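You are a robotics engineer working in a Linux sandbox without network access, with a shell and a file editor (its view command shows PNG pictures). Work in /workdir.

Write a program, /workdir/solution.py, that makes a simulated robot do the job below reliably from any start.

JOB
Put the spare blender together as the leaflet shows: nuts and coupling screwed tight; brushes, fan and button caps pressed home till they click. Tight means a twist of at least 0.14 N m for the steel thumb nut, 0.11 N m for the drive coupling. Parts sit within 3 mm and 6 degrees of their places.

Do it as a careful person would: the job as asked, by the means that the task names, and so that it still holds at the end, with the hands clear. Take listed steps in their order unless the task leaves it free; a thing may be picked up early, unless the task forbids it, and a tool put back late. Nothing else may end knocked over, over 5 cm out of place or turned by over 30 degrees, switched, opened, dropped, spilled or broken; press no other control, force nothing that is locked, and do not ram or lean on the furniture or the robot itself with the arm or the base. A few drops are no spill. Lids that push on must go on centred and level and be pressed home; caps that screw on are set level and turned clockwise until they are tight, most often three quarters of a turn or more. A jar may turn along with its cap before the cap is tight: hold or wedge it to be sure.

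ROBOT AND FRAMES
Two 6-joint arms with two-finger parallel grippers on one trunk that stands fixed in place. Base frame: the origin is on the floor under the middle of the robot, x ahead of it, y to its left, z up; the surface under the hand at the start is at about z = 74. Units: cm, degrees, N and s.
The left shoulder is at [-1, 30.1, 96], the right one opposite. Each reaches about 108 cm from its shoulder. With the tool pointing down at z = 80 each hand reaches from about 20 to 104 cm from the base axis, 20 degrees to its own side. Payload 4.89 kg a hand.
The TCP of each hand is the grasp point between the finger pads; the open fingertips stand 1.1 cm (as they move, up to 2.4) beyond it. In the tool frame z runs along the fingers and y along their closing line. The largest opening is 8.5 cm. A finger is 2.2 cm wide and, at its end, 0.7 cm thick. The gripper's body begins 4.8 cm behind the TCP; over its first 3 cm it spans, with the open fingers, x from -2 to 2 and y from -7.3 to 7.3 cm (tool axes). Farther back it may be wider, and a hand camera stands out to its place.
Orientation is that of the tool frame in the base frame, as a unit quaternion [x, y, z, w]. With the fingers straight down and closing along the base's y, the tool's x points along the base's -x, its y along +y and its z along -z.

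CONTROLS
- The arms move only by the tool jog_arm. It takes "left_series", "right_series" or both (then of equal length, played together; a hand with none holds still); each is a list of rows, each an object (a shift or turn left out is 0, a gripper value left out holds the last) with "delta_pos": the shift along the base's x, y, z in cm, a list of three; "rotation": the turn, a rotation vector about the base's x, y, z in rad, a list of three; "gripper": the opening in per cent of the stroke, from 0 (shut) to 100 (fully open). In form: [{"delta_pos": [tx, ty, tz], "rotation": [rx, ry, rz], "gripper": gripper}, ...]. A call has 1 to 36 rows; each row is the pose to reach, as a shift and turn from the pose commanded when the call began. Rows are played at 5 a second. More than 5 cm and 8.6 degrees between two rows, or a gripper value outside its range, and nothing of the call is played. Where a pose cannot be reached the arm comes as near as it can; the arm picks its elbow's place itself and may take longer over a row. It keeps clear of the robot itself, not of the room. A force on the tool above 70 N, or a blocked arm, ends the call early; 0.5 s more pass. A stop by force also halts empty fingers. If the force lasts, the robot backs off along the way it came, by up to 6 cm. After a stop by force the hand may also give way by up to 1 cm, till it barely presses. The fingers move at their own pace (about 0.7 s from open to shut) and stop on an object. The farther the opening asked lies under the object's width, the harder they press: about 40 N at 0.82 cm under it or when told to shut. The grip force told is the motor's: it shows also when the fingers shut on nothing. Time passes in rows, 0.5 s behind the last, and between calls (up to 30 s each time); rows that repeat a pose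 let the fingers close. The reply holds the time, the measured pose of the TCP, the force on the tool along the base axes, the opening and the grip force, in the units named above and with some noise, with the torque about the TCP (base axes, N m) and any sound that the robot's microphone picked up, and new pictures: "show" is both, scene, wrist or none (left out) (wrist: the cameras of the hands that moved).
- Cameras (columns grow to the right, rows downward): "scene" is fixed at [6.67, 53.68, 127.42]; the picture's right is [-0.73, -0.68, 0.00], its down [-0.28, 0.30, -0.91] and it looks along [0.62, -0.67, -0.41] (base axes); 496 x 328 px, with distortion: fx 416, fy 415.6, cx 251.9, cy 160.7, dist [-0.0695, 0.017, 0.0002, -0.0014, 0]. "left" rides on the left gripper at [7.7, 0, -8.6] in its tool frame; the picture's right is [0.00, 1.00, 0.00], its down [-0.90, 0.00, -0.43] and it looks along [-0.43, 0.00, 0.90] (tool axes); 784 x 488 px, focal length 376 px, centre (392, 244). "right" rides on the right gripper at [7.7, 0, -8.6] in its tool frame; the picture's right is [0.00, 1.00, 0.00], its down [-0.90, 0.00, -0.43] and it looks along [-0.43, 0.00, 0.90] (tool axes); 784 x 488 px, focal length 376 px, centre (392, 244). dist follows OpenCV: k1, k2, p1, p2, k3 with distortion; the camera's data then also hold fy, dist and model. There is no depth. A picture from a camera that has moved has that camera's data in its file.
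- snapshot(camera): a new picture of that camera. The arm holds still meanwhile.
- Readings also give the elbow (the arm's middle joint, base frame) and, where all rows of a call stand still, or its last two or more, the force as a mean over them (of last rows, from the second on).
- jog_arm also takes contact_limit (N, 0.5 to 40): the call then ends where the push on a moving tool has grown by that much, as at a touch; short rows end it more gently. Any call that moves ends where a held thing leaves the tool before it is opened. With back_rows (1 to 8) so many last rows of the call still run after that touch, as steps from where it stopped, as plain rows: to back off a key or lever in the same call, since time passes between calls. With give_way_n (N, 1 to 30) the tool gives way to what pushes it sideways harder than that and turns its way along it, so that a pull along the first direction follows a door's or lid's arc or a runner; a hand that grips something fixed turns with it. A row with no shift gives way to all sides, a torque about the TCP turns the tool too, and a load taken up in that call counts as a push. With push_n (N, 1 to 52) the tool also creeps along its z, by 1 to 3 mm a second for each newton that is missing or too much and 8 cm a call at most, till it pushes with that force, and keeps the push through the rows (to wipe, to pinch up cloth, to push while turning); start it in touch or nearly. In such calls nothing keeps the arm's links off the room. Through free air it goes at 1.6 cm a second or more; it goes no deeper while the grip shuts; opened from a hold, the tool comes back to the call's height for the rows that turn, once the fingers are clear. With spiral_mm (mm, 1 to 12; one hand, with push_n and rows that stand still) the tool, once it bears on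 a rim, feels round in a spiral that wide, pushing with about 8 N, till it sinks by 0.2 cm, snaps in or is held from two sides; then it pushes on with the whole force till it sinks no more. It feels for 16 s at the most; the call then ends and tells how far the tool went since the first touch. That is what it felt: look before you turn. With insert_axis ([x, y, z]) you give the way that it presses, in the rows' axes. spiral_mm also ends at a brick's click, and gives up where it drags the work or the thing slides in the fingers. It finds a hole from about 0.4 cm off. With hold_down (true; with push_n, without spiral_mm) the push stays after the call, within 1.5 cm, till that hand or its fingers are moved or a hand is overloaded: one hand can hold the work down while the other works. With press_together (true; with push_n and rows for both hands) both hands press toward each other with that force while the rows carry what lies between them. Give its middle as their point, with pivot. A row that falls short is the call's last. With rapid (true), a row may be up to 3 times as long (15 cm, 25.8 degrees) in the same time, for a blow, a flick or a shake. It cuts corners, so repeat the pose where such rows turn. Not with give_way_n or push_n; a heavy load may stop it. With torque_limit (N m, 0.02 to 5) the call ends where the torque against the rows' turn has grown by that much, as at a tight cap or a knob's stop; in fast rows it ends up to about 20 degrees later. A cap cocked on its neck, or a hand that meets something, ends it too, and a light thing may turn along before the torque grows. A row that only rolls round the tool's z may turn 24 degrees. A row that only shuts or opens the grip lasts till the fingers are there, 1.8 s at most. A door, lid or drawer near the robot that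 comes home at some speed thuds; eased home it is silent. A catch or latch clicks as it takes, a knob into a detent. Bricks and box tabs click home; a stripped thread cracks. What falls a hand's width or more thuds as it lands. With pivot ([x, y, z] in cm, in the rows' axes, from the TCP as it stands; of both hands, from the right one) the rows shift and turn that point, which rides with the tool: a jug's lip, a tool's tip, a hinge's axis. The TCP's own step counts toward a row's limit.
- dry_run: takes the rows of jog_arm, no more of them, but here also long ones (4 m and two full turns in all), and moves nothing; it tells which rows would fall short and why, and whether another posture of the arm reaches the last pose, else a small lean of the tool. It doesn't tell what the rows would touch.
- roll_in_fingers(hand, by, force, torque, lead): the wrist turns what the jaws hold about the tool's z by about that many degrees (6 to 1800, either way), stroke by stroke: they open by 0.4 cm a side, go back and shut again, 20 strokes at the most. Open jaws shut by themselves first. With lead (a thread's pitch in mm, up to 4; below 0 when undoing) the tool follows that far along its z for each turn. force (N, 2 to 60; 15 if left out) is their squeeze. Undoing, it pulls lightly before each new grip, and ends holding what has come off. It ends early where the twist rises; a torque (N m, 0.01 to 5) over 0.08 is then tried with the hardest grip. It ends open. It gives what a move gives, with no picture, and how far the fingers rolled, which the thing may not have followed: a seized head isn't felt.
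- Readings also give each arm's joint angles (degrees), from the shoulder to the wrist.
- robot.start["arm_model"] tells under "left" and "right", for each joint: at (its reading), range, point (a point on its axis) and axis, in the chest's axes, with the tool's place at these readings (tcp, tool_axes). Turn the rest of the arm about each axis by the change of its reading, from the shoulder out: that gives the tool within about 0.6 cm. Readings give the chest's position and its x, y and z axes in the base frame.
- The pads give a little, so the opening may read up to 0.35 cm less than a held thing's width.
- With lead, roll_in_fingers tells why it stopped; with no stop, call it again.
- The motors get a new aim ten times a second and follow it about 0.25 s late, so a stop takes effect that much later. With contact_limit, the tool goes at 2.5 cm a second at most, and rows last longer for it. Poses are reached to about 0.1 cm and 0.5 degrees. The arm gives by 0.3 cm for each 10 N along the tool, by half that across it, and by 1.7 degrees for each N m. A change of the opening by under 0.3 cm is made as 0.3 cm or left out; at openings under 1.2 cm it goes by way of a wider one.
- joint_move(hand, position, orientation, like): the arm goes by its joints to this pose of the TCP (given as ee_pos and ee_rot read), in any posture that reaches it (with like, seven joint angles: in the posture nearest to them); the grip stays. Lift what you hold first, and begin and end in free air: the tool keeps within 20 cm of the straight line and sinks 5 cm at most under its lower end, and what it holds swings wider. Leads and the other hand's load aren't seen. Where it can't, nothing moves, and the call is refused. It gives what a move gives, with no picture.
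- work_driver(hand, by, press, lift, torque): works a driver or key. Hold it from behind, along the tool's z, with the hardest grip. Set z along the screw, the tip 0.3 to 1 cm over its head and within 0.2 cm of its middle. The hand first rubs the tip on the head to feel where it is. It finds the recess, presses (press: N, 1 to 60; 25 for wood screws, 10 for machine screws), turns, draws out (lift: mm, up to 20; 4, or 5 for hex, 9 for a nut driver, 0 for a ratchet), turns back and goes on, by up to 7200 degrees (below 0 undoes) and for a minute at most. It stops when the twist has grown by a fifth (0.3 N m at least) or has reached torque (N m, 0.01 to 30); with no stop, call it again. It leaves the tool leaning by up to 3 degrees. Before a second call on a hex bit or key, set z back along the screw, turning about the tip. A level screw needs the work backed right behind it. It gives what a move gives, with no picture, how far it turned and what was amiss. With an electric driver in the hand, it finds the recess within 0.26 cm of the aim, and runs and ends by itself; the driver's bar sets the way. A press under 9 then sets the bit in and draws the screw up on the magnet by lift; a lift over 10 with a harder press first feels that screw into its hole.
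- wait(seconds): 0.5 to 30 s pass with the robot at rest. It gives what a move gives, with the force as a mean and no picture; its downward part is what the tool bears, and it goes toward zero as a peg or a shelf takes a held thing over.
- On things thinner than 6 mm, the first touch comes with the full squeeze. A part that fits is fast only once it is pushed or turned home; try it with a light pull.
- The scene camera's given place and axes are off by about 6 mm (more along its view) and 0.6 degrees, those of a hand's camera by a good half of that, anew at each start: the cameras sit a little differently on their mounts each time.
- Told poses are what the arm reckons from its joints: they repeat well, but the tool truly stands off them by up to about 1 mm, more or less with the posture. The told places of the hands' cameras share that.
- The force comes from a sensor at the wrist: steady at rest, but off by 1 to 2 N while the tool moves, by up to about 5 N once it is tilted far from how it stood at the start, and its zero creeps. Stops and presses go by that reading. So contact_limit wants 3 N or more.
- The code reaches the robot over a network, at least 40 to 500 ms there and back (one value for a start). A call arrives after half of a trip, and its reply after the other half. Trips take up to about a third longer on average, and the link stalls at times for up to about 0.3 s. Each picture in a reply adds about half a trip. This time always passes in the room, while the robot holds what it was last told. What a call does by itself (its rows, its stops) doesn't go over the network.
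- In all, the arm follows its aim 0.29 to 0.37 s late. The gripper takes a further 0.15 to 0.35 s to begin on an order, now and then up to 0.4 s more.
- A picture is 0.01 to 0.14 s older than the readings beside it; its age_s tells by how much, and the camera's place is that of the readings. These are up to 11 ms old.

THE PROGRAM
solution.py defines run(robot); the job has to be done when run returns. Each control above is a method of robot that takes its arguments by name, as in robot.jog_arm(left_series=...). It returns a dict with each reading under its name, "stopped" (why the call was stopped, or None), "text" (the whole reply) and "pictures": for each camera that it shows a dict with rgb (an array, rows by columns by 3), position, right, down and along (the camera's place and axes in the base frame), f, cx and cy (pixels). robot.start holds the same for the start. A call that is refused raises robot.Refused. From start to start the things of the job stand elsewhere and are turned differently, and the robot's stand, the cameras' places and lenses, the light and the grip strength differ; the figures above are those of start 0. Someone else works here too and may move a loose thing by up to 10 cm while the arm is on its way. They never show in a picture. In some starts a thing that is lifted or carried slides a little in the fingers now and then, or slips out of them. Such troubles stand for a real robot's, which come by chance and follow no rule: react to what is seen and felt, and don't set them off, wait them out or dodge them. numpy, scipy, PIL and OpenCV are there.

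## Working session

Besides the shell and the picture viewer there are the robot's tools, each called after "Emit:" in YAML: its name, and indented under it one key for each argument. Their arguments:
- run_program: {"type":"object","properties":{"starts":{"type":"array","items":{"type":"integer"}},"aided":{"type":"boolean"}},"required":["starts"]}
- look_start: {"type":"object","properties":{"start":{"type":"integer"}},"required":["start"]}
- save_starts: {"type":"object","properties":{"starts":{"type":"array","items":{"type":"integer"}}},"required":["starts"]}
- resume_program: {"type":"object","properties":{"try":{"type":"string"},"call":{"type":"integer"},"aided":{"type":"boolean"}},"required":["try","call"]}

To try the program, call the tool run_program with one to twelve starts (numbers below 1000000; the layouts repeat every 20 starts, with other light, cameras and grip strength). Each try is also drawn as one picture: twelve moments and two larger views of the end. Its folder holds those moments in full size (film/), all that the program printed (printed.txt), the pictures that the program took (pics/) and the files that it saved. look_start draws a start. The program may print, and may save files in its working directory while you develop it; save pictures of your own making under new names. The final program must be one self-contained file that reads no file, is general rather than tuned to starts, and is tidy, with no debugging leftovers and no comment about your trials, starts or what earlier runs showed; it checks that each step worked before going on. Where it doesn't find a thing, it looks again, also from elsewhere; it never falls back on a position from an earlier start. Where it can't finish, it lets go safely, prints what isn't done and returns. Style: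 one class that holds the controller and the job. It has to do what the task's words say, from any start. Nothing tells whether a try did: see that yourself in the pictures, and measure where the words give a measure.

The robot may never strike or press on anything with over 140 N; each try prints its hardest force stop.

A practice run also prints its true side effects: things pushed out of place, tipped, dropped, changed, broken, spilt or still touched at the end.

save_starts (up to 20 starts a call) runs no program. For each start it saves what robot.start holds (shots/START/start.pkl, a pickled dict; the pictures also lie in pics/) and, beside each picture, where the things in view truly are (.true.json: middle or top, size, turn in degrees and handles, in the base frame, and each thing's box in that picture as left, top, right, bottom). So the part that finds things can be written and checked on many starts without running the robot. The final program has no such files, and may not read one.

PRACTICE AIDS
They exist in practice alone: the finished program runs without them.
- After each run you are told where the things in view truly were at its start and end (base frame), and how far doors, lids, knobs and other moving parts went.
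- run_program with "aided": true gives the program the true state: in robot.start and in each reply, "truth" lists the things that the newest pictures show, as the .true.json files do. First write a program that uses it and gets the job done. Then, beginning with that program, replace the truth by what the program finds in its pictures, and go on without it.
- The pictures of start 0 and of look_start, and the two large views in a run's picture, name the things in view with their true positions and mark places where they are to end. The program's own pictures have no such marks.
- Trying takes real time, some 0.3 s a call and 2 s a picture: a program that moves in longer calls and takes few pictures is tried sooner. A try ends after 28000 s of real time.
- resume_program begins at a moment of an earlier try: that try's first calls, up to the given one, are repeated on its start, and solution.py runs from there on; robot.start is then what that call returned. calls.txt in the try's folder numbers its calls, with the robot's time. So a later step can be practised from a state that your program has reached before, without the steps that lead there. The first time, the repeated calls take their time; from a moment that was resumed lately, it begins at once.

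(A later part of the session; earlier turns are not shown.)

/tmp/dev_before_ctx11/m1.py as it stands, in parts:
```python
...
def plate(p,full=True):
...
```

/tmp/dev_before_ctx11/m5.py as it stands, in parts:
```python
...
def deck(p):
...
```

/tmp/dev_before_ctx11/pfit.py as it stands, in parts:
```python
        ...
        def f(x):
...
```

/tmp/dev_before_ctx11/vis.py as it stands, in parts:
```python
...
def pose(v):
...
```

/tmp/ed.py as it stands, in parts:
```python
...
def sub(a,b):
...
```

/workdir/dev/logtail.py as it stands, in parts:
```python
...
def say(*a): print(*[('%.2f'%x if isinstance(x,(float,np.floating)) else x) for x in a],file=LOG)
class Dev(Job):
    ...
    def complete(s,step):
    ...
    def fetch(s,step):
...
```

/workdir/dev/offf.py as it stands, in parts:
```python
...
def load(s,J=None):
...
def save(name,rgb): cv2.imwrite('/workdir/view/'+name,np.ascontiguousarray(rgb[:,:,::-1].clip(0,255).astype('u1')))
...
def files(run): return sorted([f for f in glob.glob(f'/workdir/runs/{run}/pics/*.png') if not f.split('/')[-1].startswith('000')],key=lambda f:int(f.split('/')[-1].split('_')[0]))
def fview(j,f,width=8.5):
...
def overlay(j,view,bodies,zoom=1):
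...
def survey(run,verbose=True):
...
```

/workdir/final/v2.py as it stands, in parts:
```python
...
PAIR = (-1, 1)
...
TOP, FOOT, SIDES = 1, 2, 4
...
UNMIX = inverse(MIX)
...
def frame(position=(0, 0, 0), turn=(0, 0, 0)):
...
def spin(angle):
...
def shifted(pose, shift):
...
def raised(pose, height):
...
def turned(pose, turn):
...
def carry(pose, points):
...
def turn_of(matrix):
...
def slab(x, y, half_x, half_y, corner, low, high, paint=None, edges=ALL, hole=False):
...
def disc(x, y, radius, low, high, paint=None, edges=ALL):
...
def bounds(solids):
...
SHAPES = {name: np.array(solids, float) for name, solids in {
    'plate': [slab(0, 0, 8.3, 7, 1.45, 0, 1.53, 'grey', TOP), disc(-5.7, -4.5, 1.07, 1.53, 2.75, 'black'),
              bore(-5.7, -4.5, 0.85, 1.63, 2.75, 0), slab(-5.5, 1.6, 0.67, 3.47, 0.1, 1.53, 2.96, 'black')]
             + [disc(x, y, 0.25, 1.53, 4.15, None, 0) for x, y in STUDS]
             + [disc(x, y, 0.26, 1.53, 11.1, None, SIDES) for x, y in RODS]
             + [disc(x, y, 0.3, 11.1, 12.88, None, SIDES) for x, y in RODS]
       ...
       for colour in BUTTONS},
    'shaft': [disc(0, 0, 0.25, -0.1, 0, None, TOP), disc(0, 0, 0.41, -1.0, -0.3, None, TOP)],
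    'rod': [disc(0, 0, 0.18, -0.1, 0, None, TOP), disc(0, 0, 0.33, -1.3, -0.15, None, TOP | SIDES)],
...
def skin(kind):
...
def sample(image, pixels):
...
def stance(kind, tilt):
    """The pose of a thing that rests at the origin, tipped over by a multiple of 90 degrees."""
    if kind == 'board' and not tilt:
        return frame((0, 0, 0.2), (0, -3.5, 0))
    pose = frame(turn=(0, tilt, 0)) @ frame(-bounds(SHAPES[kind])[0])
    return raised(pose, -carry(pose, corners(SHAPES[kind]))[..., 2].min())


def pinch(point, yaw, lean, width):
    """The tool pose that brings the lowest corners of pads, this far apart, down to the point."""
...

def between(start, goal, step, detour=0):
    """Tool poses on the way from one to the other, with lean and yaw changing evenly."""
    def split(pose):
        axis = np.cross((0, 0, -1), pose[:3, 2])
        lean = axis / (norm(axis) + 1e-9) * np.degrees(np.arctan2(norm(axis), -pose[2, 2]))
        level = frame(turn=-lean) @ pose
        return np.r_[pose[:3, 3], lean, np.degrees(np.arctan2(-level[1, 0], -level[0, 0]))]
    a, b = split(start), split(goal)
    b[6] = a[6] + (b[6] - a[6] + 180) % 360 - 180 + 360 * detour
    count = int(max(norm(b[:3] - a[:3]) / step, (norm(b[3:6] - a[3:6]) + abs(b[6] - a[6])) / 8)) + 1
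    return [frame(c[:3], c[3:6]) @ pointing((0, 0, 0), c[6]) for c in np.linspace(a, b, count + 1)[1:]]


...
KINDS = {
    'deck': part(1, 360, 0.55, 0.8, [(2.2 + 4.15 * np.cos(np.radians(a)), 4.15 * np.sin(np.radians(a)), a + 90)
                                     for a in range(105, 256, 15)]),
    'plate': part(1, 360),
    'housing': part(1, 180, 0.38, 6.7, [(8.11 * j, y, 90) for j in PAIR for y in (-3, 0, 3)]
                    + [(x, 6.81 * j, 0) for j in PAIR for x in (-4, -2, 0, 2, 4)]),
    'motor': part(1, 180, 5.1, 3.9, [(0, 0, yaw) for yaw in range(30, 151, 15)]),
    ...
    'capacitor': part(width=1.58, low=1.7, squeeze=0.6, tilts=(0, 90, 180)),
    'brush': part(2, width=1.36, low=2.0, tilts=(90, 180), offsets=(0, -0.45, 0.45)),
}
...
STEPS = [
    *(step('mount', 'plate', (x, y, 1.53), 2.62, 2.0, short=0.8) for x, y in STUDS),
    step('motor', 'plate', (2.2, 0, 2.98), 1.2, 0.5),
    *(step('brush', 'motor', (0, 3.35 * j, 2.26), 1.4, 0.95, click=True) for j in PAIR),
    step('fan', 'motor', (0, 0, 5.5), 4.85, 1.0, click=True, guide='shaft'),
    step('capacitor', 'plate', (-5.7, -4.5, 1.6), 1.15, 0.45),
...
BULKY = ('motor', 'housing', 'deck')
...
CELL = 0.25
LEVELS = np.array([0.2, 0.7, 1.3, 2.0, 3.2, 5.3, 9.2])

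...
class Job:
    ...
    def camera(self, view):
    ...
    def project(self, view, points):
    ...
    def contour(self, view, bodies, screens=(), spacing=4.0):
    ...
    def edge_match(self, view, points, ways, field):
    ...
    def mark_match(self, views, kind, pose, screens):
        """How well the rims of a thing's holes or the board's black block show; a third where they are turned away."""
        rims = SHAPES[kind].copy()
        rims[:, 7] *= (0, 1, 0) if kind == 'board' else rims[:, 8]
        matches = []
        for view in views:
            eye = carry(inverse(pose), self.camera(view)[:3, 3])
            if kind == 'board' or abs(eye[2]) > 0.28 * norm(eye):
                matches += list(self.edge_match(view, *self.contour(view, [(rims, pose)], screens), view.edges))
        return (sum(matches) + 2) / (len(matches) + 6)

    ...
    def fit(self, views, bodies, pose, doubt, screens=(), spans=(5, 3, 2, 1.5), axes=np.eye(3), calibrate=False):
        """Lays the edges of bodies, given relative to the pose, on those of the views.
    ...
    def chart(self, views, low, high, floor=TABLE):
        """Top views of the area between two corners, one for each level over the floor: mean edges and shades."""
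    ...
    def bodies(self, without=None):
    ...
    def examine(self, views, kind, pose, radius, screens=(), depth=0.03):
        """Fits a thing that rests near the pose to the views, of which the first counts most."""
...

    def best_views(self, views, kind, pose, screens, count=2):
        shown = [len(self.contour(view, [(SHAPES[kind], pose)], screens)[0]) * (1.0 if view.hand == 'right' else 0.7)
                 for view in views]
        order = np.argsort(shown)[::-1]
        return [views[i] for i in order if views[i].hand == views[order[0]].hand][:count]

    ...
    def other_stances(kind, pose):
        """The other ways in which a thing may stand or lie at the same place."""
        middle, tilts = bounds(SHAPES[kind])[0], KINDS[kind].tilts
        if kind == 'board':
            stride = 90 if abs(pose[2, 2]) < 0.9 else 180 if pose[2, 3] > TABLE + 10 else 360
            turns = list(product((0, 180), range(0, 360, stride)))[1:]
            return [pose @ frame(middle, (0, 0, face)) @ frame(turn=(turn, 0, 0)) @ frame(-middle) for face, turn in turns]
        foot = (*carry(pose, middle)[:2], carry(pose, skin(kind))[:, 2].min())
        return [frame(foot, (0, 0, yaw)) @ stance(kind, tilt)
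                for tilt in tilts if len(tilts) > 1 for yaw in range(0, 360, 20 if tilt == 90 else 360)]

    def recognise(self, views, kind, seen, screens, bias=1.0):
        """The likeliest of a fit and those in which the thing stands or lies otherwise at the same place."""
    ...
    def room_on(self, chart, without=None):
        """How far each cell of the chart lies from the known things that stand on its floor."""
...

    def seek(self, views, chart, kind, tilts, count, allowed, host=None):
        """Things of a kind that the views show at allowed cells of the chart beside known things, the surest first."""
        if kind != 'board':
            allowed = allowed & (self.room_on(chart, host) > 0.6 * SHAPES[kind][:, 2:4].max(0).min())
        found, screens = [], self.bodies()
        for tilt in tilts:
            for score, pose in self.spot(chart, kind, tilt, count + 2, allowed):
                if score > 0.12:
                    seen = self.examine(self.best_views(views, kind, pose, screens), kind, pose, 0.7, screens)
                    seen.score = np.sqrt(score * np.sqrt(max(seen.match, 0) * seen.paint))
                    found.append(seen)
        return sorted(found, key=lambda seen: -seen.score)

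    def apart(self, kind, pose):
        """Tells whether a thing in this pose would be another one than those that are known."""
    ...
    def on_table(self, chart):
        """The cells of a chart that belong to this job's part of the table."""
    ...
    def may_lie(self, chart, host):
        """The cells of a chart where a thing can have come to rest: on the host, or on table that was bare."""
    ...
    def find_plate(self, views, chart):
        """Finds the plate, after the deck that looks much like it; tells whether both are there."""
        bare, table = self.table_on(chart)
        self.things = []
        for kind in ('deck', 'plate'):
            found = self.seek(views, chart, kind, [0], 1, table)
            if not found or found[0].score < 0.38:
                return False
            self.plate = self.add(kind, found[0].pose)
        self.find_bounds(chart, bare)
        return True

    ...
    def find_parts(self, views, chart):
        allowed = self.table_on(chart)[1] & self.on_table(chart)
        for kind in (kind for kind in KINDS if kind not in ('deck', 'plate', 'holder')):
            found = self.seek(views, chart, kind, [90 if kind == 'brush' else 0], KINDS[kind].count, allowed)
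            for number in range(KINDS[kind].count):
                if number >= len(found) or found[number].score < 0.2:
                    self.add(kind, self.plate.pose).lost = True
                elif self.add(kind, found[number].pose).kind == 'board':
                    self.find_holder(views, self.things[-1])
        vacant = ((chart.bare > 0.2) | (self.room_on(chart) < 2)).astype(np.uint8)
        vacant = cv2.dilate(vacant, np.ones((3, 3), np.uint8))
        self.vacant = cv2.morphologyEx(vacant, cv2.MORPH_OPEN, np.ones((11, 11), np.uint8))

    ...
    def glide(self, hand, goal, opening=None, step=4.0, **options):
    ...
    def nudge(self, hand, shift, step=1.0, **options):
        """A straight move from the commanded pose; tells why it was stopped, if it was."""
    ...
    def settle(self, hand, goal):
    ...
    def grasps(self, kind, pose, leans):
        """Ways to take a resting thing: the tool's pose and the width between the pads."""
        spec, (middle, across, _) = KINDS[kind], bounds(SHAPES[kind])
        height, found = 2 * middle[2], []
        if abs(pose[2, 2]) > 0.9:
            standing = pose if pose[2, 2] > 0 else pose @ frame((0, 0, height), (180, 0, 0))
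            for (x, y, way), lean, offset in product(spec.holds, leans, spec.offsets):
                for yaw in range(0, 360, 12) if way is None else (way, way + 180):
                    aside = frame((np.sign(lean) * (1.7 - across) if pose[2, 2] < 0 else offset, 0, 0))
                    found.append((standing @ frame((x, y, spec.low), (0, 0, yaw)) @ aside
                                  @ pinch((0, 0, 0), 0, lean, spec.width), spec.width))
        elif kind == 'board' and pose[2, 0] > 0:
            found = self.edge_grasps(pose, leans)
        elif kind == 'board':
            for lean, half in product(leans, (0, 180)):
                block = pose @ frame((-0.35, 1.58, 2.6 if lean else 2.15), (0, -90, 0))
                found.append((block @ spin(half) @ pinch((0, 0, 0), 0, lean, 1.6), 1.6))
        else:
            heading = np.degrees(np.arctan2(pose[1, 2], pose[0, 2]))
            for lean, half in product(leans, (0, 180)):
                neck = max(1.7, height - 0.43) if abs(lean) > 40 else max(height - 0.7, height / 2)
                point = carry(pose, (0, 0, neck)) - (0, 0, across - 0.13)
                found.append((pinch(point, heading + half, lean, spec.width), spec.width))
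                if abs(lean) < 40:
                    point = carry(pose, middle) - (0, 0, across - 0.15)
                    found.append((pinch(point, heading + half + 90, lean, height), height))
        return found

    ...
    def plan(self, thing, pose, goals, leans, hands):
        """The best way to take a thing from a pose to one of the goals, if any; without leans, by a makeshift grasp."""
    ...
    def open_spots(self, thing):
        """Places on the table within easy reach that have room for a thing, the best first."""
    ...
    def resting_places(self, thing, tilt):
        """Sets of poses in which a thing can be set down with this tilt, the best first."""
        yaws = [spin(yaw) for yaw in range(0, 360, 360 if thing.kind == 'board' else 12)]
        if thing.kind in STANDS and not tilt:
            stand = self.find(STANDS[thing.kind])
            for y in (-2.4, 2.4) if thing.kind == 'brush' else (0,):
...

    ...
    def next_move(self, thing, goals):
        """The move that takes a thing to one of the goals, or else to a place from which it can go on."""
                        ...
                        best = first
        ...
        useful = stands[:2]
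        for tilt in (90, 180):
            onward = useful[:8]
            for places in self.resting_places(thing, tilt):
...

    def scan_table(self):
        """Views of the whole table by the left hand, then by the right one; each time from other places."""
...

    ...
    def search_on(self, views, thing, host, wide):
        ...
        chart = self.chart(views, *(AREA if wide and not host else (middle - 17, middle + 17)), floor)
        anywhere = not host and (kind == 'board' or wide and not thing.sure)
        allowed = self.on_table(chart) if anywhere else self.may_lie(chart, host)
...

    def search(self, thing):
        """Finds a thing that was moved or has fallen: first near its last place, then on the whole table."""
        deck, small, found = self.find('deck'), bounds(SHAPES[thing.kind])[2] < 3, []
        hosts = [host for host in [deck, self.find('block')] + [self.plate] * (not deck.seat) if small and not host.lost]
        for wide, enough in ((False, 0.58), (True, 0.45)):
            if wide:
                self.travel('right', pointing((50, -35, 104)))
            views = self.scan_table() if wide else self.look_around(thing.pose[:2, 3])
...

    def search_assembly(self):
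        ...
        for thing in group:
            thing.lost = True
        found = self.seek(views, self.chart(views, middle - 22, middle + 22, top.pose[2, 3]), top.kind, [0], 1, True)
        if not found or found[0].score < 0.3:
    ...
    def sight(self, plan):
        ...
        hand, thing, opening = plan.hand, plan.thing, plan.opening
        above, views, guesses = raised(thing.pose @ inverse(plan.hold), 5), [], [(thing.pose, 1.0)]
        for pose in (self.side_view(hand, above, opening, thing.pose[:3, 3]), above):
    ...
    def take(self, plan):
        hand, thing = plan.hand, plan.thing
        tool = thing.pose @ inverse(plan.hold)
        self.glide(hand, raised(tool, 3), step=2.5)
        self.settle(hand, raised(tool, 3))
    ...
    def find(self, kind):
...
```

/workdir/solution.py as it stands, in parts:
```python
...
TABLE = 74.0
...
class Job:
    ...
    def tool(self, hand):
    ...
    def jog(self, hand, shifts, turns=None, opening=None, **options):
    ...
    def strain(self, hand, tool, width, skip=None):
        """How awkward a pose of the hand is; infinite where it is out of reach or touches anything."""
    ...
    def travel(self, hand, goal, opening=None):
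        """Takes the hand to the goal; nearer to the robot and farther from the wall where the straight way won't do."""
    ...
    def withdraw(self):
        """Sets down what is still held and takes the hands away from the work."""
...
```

```bash
cd /workdir; cat > /tmp/a3.py <<'E'
exec(open('/workdir/dev/offf.py').read())
out=[]
for run in ('038_start86','038_start82'):
    j,sv,cv=survey(run); it=iter(cv); j.glide=lambda *a: None; j.look=lambda h: next(it); j.scan_table=lambda: sv
    j.survey(); h=j.find('housing'); print(h.pose[:3,3],turn_of(h.pose))
    pickle.dump({k:v for k,v in j.__dict__.items() if k not in('robot','state','glide','look','scan_table')},open(f'/tmp/j{run[-2:]}.pkl','wb'))
    row=[]
    for face in (0,180,90,270):
        P=h.pose@spin(face); half=8.3 if face%180==0 else 7
        def q(v):
            e=carry(inverse(P),j.camera(v)[:3,3])-(half,0,4.6); u=j.project(v,carry(P,[(half,0,4.6)]))
            return e[0]/norm(e)/norm(e)*(sample(v.clear,u)[0]>127)
        v=max(sv,key=q)
        y,z=np.meshgrid(np.arange(-7.5,7.5,.05),np.arange(10,-1,-.05))
        im=sample(v.mixed,j.project(v,carry(P,np.dstack([0*y+half,y,z]))))@UNMIX
        for k in range(10): im[int((10-k)/.05),:8]=(255,0,0)
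        for k in range(-7,8): im[-8:,int((k+7.5)/.05)]=(255,0,0)
        row.append(im); print(face,q(v))
    out.append(np.hstack(row))
save('f.png',np.vstack(out)*1.3)
E
time python /tmp/a3.py; cat /tmp/ed.py
```

```text
[81.53 10.19 74.04] [ 0.04 -0.08 17.46]
0 -0.0
180 0.01457829203201756
90 0.0028660117540324124
270 0.009729520795504864
[71.09  8.69 74.03] [ 0.08 -0.14 87.73]
0 -0.0
180 0.01350016938279375
90 0.016062457073728737
270 -0.0
F='/workdir/final/solution.py'
def sub(a,b):
    s=open(F).read(); assert s.count(a)==1,(s.count(a),a); open(F,'w').write(s.replace(a,b))
def between(a,b,new):
    s=open(F).read(); i=s.index(a); k=s.index(b,i+1); open(F,'w').write(s[:i]+new+s[k:])
real	0m38.526s
user	0m40.452s
sys	0m3.634s
```

View /workdir/view/f.png

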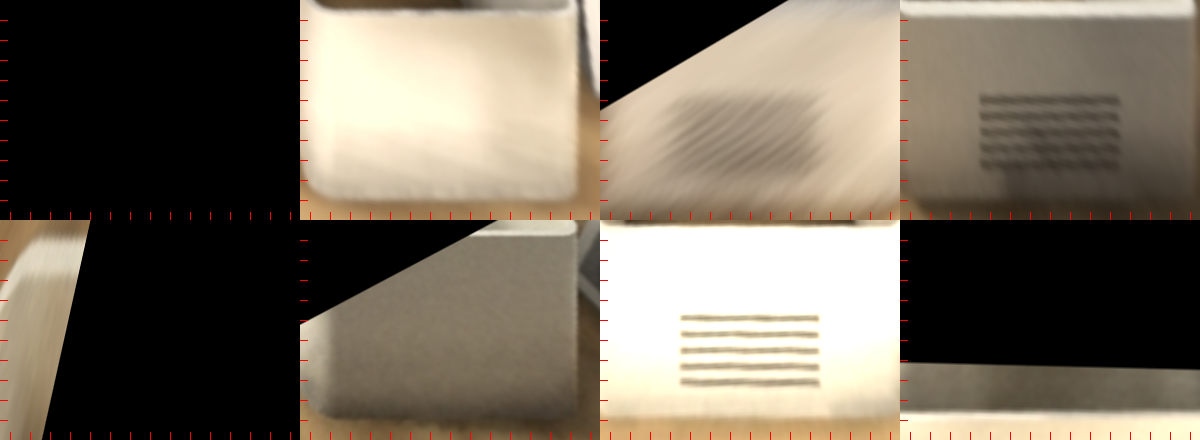

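```bash
cd /workdir; cat > /tmp/a4.py <<'E'
exec(open('/workdir/dev/offf.py').read())
j=Job(Record(start={})); j.__dict__.update(pickle.load(open('/tmp/j86.pkl','rb')))
fs=files('038_start86'); vs=[fview(j,fs[i]) for i in (105,106,107,104,120,121,122,119)]
body=[(SHAPES['housing'],frame((0,0,-4.6)))]
best=None
for yaw in (-10,0,10):
  for a in (-10,0,10):
    for b in (-10,0,10):
        P=frame((69.4,-10,82.7),(0,0,yaw))@frame(turn=(-90+a,0,0))@spin(b)
        t=time.time(); f=j.fit(vs[:3]+vs[4:6],body,P,(1,1,1,10,10,10),(),(30,24,18,12,8,5,3,2))
        if not best or f.match>best.match: best=f
        print(yaw,a,b,'%.2f'%f.match,f.pose[:3,3],f.pose[:3,2],f.pose[:3,0],'%.1f'%(time.time()-t))
pickle.dump(best.pose@body[0][1],open('/tmp/h86.pkl','wb'))
ims=[overlay(j,v,[(SHAPES['housing'],best.pose@body[0][1])]) for v in vs]
save('f.png',cv2.resize(np.vstack([np.hstack(ims[0:2]),np.hstack(ims[4:6])]),None,fx=.8,fy=.8,interpolation=cv2.INTER_AREA))
E
time python /tmp/a4.py
```

```text
-10 -10 -10 0.28 [68.6  -9.89 83.92] [ 0.04  0.99 -0.11] [ 0.99 -0.02  0.14] 0.1
-10 -10 0 0.26 [68.42 -9.71 83.42] [ 0.05  0.99 -0.11] [ 0.99 -0.04  0.17] 0.1
-10 -10 10 0.29 [69.89 -9.72 82.39] [ 0.    0.99 -0.15] [ 0.98 -0.03 -0.2 ] 0.1
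-10 0 -10 0.39 [ 68.5  -10.37  83.68] [-0.01  1.   -0.03] [0.98 0.01 0.2 ] 0.1
-10 0 0 0.37 [ 69.31 -10.28  83.83] [-0.01  1.   -0.03] [ 1.    0.01 -0.04] 0.1
-10 0 10 0.35 [ 69.54 -10.28  84.1 ] [-0.01  1.   -0.02] [1.   0.01 0.03] 0.1
-10 10 -10 0.78 [69.43 -9.98 82.73] [-0.05  1.    0.07] [ 1.    0.05 -0.  ] 0.1
-10 10 0 0.78 [69.43 -9.98 82.73] [-0.05  1.    0.07] [ 1.    0.05 -0.  ] 0.1
-10 10 10 0.78 [69.43 -9.98 82.73] [-0.05  1.    0.07] [ 1.    0.05 -0.  ] 0.1
0 -10 -10 0.39 [ 68.45 -10.34  84.08] [-0.01  1.   -0.02] [0.99 0.01 0.14] 0.1
0 -10 0 0.34 [ 69.39 -10.45  84.48] [-0.03  1.   -0.03] [ 1.    0.03 -0.01] 0.1
0 -10 10 0.35 [ 69.3  -10.3   84.15] [-0.01  1.   -0.02] [ 1.    0.01 -0.04] 0.1
0 0 -10 0.39 [ 68.5  -10.34  83.64] [-0.01  1.   -0.02] [0.98 0.01 0.19] 0.1
0 0 0 0.75 [69.42 -9.99 82.73] [-0.05  1.    0.07] [ 1.    0.05 -0.  ] 0.1
0 0 10 0.37 [ 69.3  -10.3   84.02] [-0.01  1.   -0.02] [ 1.    0.01 -0.03] 0.1
0 10 -10 0.78 [69.43 -9.98 82.73] [-0.05  1.    0.07] [ 1.    0.05 -0.  ] 0.1
0 10 0 0.78 [69.43 -9.98 82.73] [-0.05  1.    0.07] [ 1.    0.05 -0.  ] 0.1
0 10 10 0.78 [69.43 -9.98 82.73] [-0.05  1.    0.07] [ 1.    0.05 -0.  ] 0.1
10 -10 -10 0.25 [69.31 -9.03 82.17] [-0.17  0.98 -0.03] [0.97 0.17 0.14] 0.1
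10 -10 0 0.26 [69.27 -9.02 82.46] [-0.18  0.98 -0.05] [0.97 0.18 0.14] 0.1
10 -10 10 0.19 [68.64 -9.65 83.42] [-0.17  0.98 -0.11] [ 0.98  0.16 -0.11] 0.1
10 0 -10 0.77 [69.43 -9.98 82.73] [-0.05  1.    0.07] [ 1.    0.05 -0.  ] 0.1
10 0 0 0.78 [69.43 -9.98 82.73] [-0.05  1.    0.07] [ 1.    0.05 -0.  ] 0.1
10 0 10 0.78 [69.43 -9.98 82.73] [-0.05  1.    0.07] [ 1.    0.05 -0.  ] 0.1
10 10 -10 0.78 [69.43 -9.98 82.73] [-0.05  1.    0.07] [ 1.    0.05 -0.  ] 0.1
10 10 0 0.78 [69.43 -9.98 82.73] [-0.05  1.    0.07] [ 1.    0.05 -0.  ] 0.1
10 10 10 0.78 [69.43 -9.98 82.73] [-0.05  1.    0.07] [ 1.    0.05 -0.  ] 0.1
real	0m3.085s
user	0m3.175s
sys	0m0.060s
```

View /workdir/view/f.png

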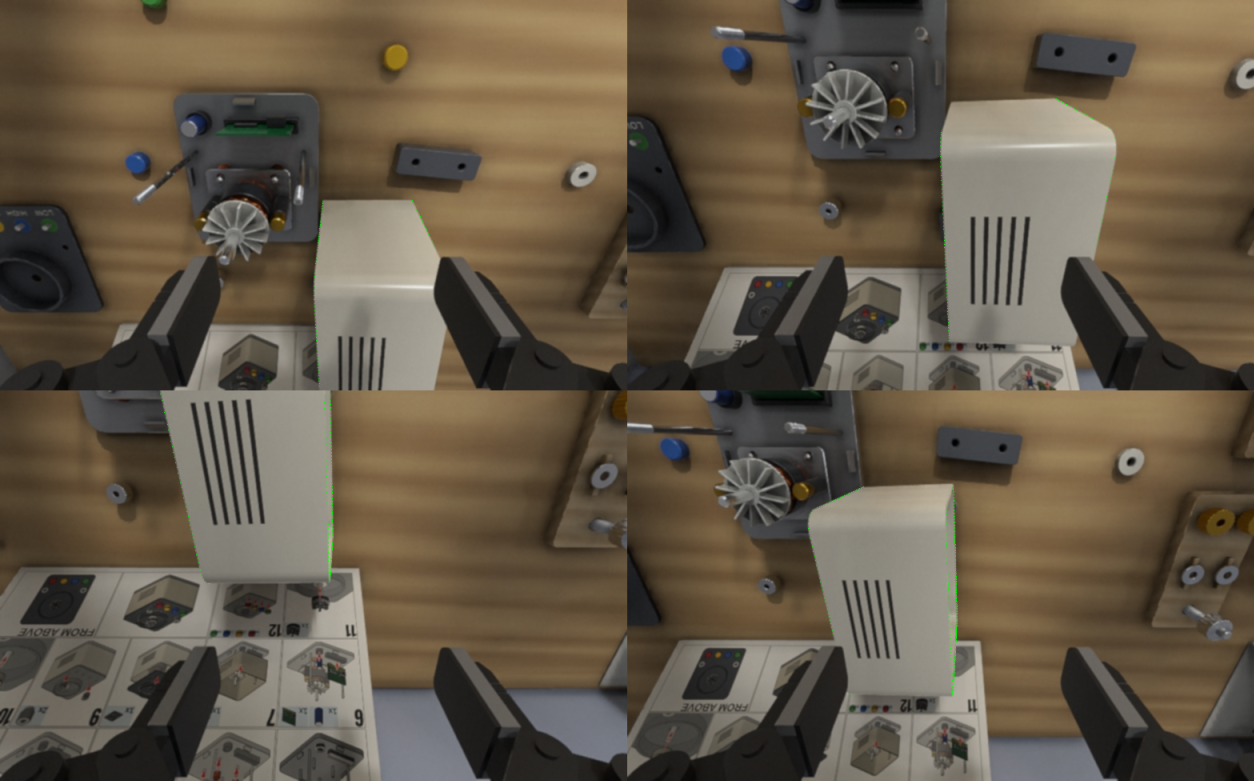

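```bash
cd /workdir; cp final/solution.py final/v2.py; cat > /tmp/e1.py <<'E'
exec(open('/tmp/ed.py').read())
sub("""    'shaft': [disc(0, 0, 0.25""","""    'vents': [slab(0, 0, 8.3, 7, 1.45, 0, 9.2)]
             + [slab(0, 7 * j, 3, 0.02, 0, z, z, None, TOP, True) for j in PAIR for z in np.linspace(2, 3.8, 7)],
    'shaft': [disc(0, 0, 0.25""")
sub("""    pose = frame(turn=(0, tilt, 0)) @ frame(-bounds(SHAPES[kind])[0])
""","""    pose = frame(turn=(tilt, 0, 0) if (kind, tilt) == ('housing', 90) else (0, tilt, 0)) @ frame(-bounds(SHAPES[kind])[0])
""")
sub("""for x in (-4, -2, 0, 2, 4)]),""","""for x in (-4, -2, 0, 2, 4)], tilts=(0, 90, 270)),""")
sub("low=2.0, tilts=(90, 180), offsets","low=2.0, tilts=(0, 90, 180), offsets")
sub("LEVELS = np.array([0.2, 0.7, 1.3, 2.0, 3.2, 5.3, 9.2])","LEVELS = np.array([0.2, 0.7, 1.3, 2.0, 3.2, 5.3, 9.2, 15.5])")
sub("""def between(start, goal, step, detour=0):""","""def short_of(plan, gap):
    \"\"\"The tool's pose a little before a planned grasp: over it, or off the open end of a bulky thing.\"\"\"
    pose = plan.thing.pose
    back = -np.sign(plan.hold[2, 2]) * pose[:3, 2] if plan.thing.kind in BULKY else np.array([0, 0, 1])
    return shifted(pose @ inverse(plan.hold), gap * back)


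def between(start, goal, step, detour=0):""")
between("""        \"\"\"How well the rims of a thing's holes""","""        return (sum(matches) + 2)""",'''        """How well a thing's holes, the board's black block or a tipped housing's vents show; a third if turned away."""
        tipped = kind == 'housing' and abs(pose[2, 2]) < 0.9
        rims = SHAPES['vents' if tipped else kind].copy()
        rims[:, 7] *= (0, 1, 0) if kind == 'board' else rims[:, 8]
        matches = []
        for view in views:
            eye = carry(inverse(pose), self.camera(view)[:3, 3])
            if kind == 'board' or tipped or abs(eye[2]) > 0.28 * norm(eye):
                matches += list(self.edge_match(view, *self.contour(view, [(rims, pose)], screens), view.edges))
''')
sub("""    def best_views(self, views""",'''    def examine_askew(self, views, kind, seen, screens):
        """Betters the fit of a thing that may rest askew on others, by guesses that stray from the best one so far."""
        middle = frame(carry(seen.pose, bounds(SHAPES[kind])[0]))
        body = [(SHAPES[kind], inverse(middle) @ seen.pose)]
        best = Record(pose=middle, match=self.examine(views, kind, seen.pose, 0, screens).match + 0.1)
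        for stray in np.random.default_rng(0).normal(size=(60, 6)) * (1.2, 1.2, 1.2, 8, 8, 8):
            guess = shifted(turned(best.pose, stray[3:]), stray[:3])
            found = self.fit(views, body, guess, (1, 1, 1, 10, 10, 10), screens, (30, 24, 18, 12, 8, 5, 3, 2))
            if found.match > best.match and norm(found.pose[:3, 3] - middle[:3, 3]) < 6:
                best = found
        return self.examine(views, kind, best.pose @ body[0][1], 0, screens)

    def best_views(self, views''')
sub("""        foot = (*carry(pose, middle)[:2], carry(pose, skin(kind))[:, 2].min())
        return [frame(foot""","""        if kind == 'housing':
            upward = np.eye(3)[np.abs(pose[2, :3]).argmax()]
            return [pose @ frame(middle, 180 * upward) @ frame(-middle)] if abs(pose[2, 2]) < 0.9 else []
        foot = (*carry(pose, middle)[:2], carry(pose, skin(kind))[:, 2].min())
        return [frame(foot""")
between("    def seek(self","        found, screens = [], self.bodies()",'''    def beside_others(self, chart, kind, host=None):
        """The cells of a chart where known things leave room for one of this kind."""
        return (self.room_on(chart, host) > 0.6 * SHAPES[kind][:, 2:4].max(0).min()) | (kind == 'board')

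    def seek(self, views, chart, kind, tilts, count, allowed):
        """Things of a kind that the views show at allowed cells of the chart, the surest first."""
''')
sub("found = self.seek(views, chart, kind, [0], 1, table)","found = self.seek(views, chart, kind, [0], 1, table & self.beside_others(chart, kind))")
sub("""            found = self.seek(views, chart, kind, [90 if kind == 'brush' else 0], KINDS[kind].count, allowed)
""","""            free = allowed & self.beside_others(chart, kind)
            found = self.seek(views, chart, kind, [90 if kind == 'brush' else 0], KINDS[kind].count, free)
""")
between("        anywhere = not host and","    def search(self, thing):",'''        anywhere = not host and (kind == 'board' or kind in BULKY or wide and not thing.sure)
        allowed = self.on_table(chart) if anywhere else self.may_lie(chart, host)
        if kind not in BULKY:
            allowed &= self.beside_others(chart, kind, host)
        for taken_for, place in self.decoys:
            allowed &= (np.hypot(chart.x - place[0], chart.y - place[1]) > 1.5) | (taken_for != kind)
        found = []
        for seen in self.seek(views, chart, kind, KINDS[kind].tilts, 1, allowed)[:3]:
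            best = self.best_views(views, kind, seen.pose, screens, 3)
            seen = self.examine_askew(best, kind, seen, screens) if kind in BULKY else seen
            found.append(self.recognise(best, kind, seen, screens))
        return [seen for seen in found if kind in BULKY or self.apart(kind, seen.pose)]

''')
sub("""        hosts = [host for host in [deck, self.find('block')] + [self.plate] * (not deck.seat) if small and not host.lost]
""","""        hosts = [host for host in [deck, self.find('block')] + [self.plate] * (not deck.seat) if small and not host.lost]
        if thing.kind in BULKY:
            hosts = [self.find('housing') if thing is deck and self.find('housing').seat else self.plate]
""")
sub("""        elif kind == 'board' and pose[2, 0] > 0:
""","""        elif kind == 'housing':
            ends = pose, pose @ frame((0, 0, height), (180, 0, 0))
            for end, (x, y, way), half, lean in product(ends, spec.holds, (0, 180), leans):
                if lean > 0 and not x * y:
                    found.append((end @ pinch((x, y, spec.low), way + half, lean, spec.width), spec.width))
        elif kind == 'board' and pose[2, 0] > 0:
""")
sub("""        yaws = [spin(yaw) for yaw in range(0, 360, 360 if thing.kind == 'board' else 12)]
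""","""        flat = thing.kind == 'board' or thing.kind == 'housing' and tilt
        yaws = [spin(yaw) for yaw in range(0, 360, 360 if flat else 12)]
""")
sub("        for tilt in (90, 180):\n","        for tilt in (90, 180, 270):\n")
sub("raised(thing.pose @ inverse(plan.hold), 5), [], [(thing.pose, 1.0)]","short_of(plan, 5), [], [(thing.pose, 1.0)]")
between("        tool = thing.pose @ inverse(plan.hold)\n        self.glide(hand, raised(tool, 3)","            thing.lost = True\n            thing.barred.append(tool)","""        tool, before = short_of(plan, 0), short_of(plan, 3)
        way = (tool - before)[:3, 3]
        self.glide(hand, before, step=2.5)
        self.settle(hand, before)
        if self.nudge(hand, way, 0.5, contact_limit=8):
            self.nudge(hand, -4 / 3 * way)
""")
E
python /tmp/e1.py; cat > /tmp/a5.py <<'E'
exec(open('/workdir/dev/offf.py').read())
def J(n):
    j=Job(Record(start={})); j.__dict__.update(pickle.load(open(f'/tmp/j{n}.pkl','rb'))); return j
def seat(j,n):
    for s in STEPS[:n]:
        t=next(t for t in j.things if t.kind==s.kind and not t.seat); t.pose=j.find(s.host).pose@s.seat; t.seat=True
def fake(j,near,wide):
    j.look_around=lambda p: near; j.scan_table=lambda: wide; j.travel=lambda *a: None
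    so=j.search_on
    def search_on(v,t,h,w):
        t0=time.time(); r=so(v,t,h,w); print(h and h.kind,w,'%.0fs'%(time.time()-t0),[('%.2f m%.2f p%.2f'%(s.score,s.match,s.paint),carry(s.pose,bounds(SHAPES[t.kind])[0]),s.pose[:3,2]) for s in r]); return r
    j.search_on=search_on
E
cat /tmp/a5.py > /tmp/a6.py; cat >> /tmp/a6.py <<'E'
j=J(86); seat(j,10); fs=files('038_start86'); h=j.find('housing'); h.lost=h.sure=True; h.pose=j.plate.pose.copy()
near=[fview(j,f) for f in fs[104:108]]; wide=[fview(j,f) for f in fs[108:125]]; fake(j,near,wide)
j.search(h); print(h.lost,h.pose[:3,3])
h.lost=True; h.pose=j.plate.pose.copy(); j.look_around=lambda p: []; j.search(h); print(h.lost,h.pose[:3,3])
goals=[j.plate.pose@STEPS[10].seat@spin(y) for y in (0,180)]
t=time.time(); p=j.next_move(h,goals); print(time.time()-t, p and (p.hand,p.strain,(h.pose@inverse(p.hold))[:3,2:4].T,p.goal[:3,2:4].T)); print(list(j.open_spots(h)))
j=J(82); seat(j,6); fs=files('038_start82'); h=[t for t in j.things if t.kind=='brush' and not t.seat][0]; h.lost=h.sure=True; h.pose=frame((60,-9,90))
near=[fview(j,f) for f in fs[70:74]]; wide=[fview(j,f) for f in fs[74:91]]; fake(j,near,wide)
j.search(h); print(h.lost,h.pose[:3,3])
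goals=[j.find('motor').pose@STEPS[6].seat@spin(y) for y in range(0,360,12)]
t=time.time(); p=j.next_move(h,goals); print(time.time()-t, p and (p.hand,p.strain,(h.pose@inverse(p.hold))[:3,2:4].T,p.goal[:3,2:4].T))
E
time python /tmp/a6.py
```

```text
None False 16s [('0.93 m0.87 p0.69', array([69.43, -9.98, 82.74]), array([-0.05,  1.  ,  0.07])), ('0.55 m0.56 p0.67', array([ 68.18, -10.02,  83.8 ]), array([ 0.05, -1.  , -0.06])), ('0.05 m0.22 p0.16', array([ 54.61, -20.78,  80.  ]), array([0.99, 0.04, 0.11]))]
plate False 17s [('0.11 m0.30 p0.52', array([ 66.06, -12.05,  81.23]), array([ 0.08, -0.9 , -0.43])), ('0.23 m0.28 p0.22', array([ 54.51, -16.83,  86.25]), array([-1.  ,  0.03, -0.06])), ('0.13 m0.30 p0.09', array([ 59.08, -22.12,  81.01]), array([ 0.03, -0.01,  1.  ]))]
False [ 69.66 -14.56  82.4 ]
None True 20s [('0.91 m0.76 p0.73', array([69.45, -9.94, 82.69]), array([-0.05,  1.  ,  0.08])), ('0.28 m0.48 p0.66', array([68.11, -9.99, 81.44]), array([ 0.05, -1.  , -0.07])), ('0.15 m0.25 p0.57', array([ 72.57, -11.42,  77.25]), array([ 0.03, -0.05,  1.  ]))]
plate True 17s [('0.33 m0.36 p0.36', array([ 67.71, -17.92,  83.79]), array([ 0.06, -0.99,  0.14])), ('0.20 m0.35 p0.65', array([ 69.11, -11.8 ,  81.46]), array([-0.1 ,  0.92,  0.39])), ('0.03 m0.39 p0.16', array([ 59.81, -22.53,  75.15]), array([-0.42, -0.  ,  0.91]))]
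False [ 69.68 -14.52  82.34]
0.19198966026306152 ('right', np.float64(11.683680161392507), array([[ 0.03, -0.65, -0.76],
       [61.13, -5.84, 83.97]]), array([[ 0.  ,  0.  ,  1.  ],
       [40.02,  7.25, 74.  ]]))
[array([40.02,  7.25]), array([ 47.02, -42.75]), array([48.02,  6.25])]
None False 4s [('0.67 m0.54 p0.72', array([59.89, -7.66, 75.45]), array([-0., -0.,  1.])), ('0.67 m0.54 p0.71', array([59.9 , -7.66, 75.44]), array([-0., -0.,  1.])), ('0.69 m0.55 p0.75', array([59.88, -7.66, 75.45]), array([-0., -0.,  1.]))]
block False 3s [('0.14 m0.26 p0.05', array([57.63,  1.62, 77.32]), array([-0.,  0., -1.])), ('0.14 m0.23 p0.04', array([57.67, -3.99, 77.32]), array([ 0.,  0., -1.])), ('0.13 m0.20 p0.04', array([58.59, -4.03, 77.32]), array([ 0.,  0., -1.]))]
plate False 4s [('0.26 m0.25 p0.20', array([ 53.51, -21.11,  76.89]), array([ 0.,  0., -1.])), ('0.22 m0.26 p0.15', array([ 51.99, -21.55,  76.21]), array([-1.  , -0.02,  0.  ]))]
False [59.88 -7.66 73.96]
2.8039300441741943 ('right', np.float64(8.738794653852798), array([[ 0.  ,  0.  , -1.  ],
       [59.93, -7.21, 78.39]]), array([[  0.  ,   0.  ,   1.  ],
       [ 61.1 , -13.55,  79.24]]))
real	1m25.234s
user	1m25.314s
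sys	0m0.904s
```

```bash
cd /workdir; cat > dev/x20.py <<'E'

def run(robot):
    j=Dev(robot); j.survey(); st=STEPS[10]; j.k=10
    rng=np.random.default_rng(int(abs(robot.start['left_ee_pos'][0])*1000))
    plan=j.fetch(st); h=plan.thing; spots=list(j.open_spots(h)); say('spots',spots)
    spots=[h.pose[:2,3]*0.6+0.4*j.plate.pose[:2,3]]*int(rng.random()<.4)+spots+[h.pose[:2,3]]
    for trial in range(400):
        spot=spots[min(trial//60,len(spots)-1)]; axis=np.array([(1,0,0),(-1,0,0),(0,1,0),(0,-1,0)][rng.integers(4)])
        P=frame((*spot,TABLE+12.5),(0,0,rng.uniform(0,360)))@frame(turn=58*axis)@frame((0,0,-4.6))
        if np.isfinite(j.strain('right',P@inverse(j.load.hold),1.5,h)): break
    say('drop',P[:3,3],P[:3,2],axis); j.travel('right',P@inverse(j.load.hold))
    j.load=None; j.jog('right',np.zeros((3,3)),opening=5); j.nudge('right',-6*j.tool('right')[:3,2],3); j.nudge('right',(0,0,12),3)
    h.pose,h.lost,h.fallen=P,True,True
    try: j.complete(st); print('recovered')
    except Exception as e: say(traceback.format_exc()); print('FAILED',repr(e))
    j.withdraw()
E
cat final/solution.py dev/logtail.py dev/x20.py > solution.py
```

```text
(no output)
```

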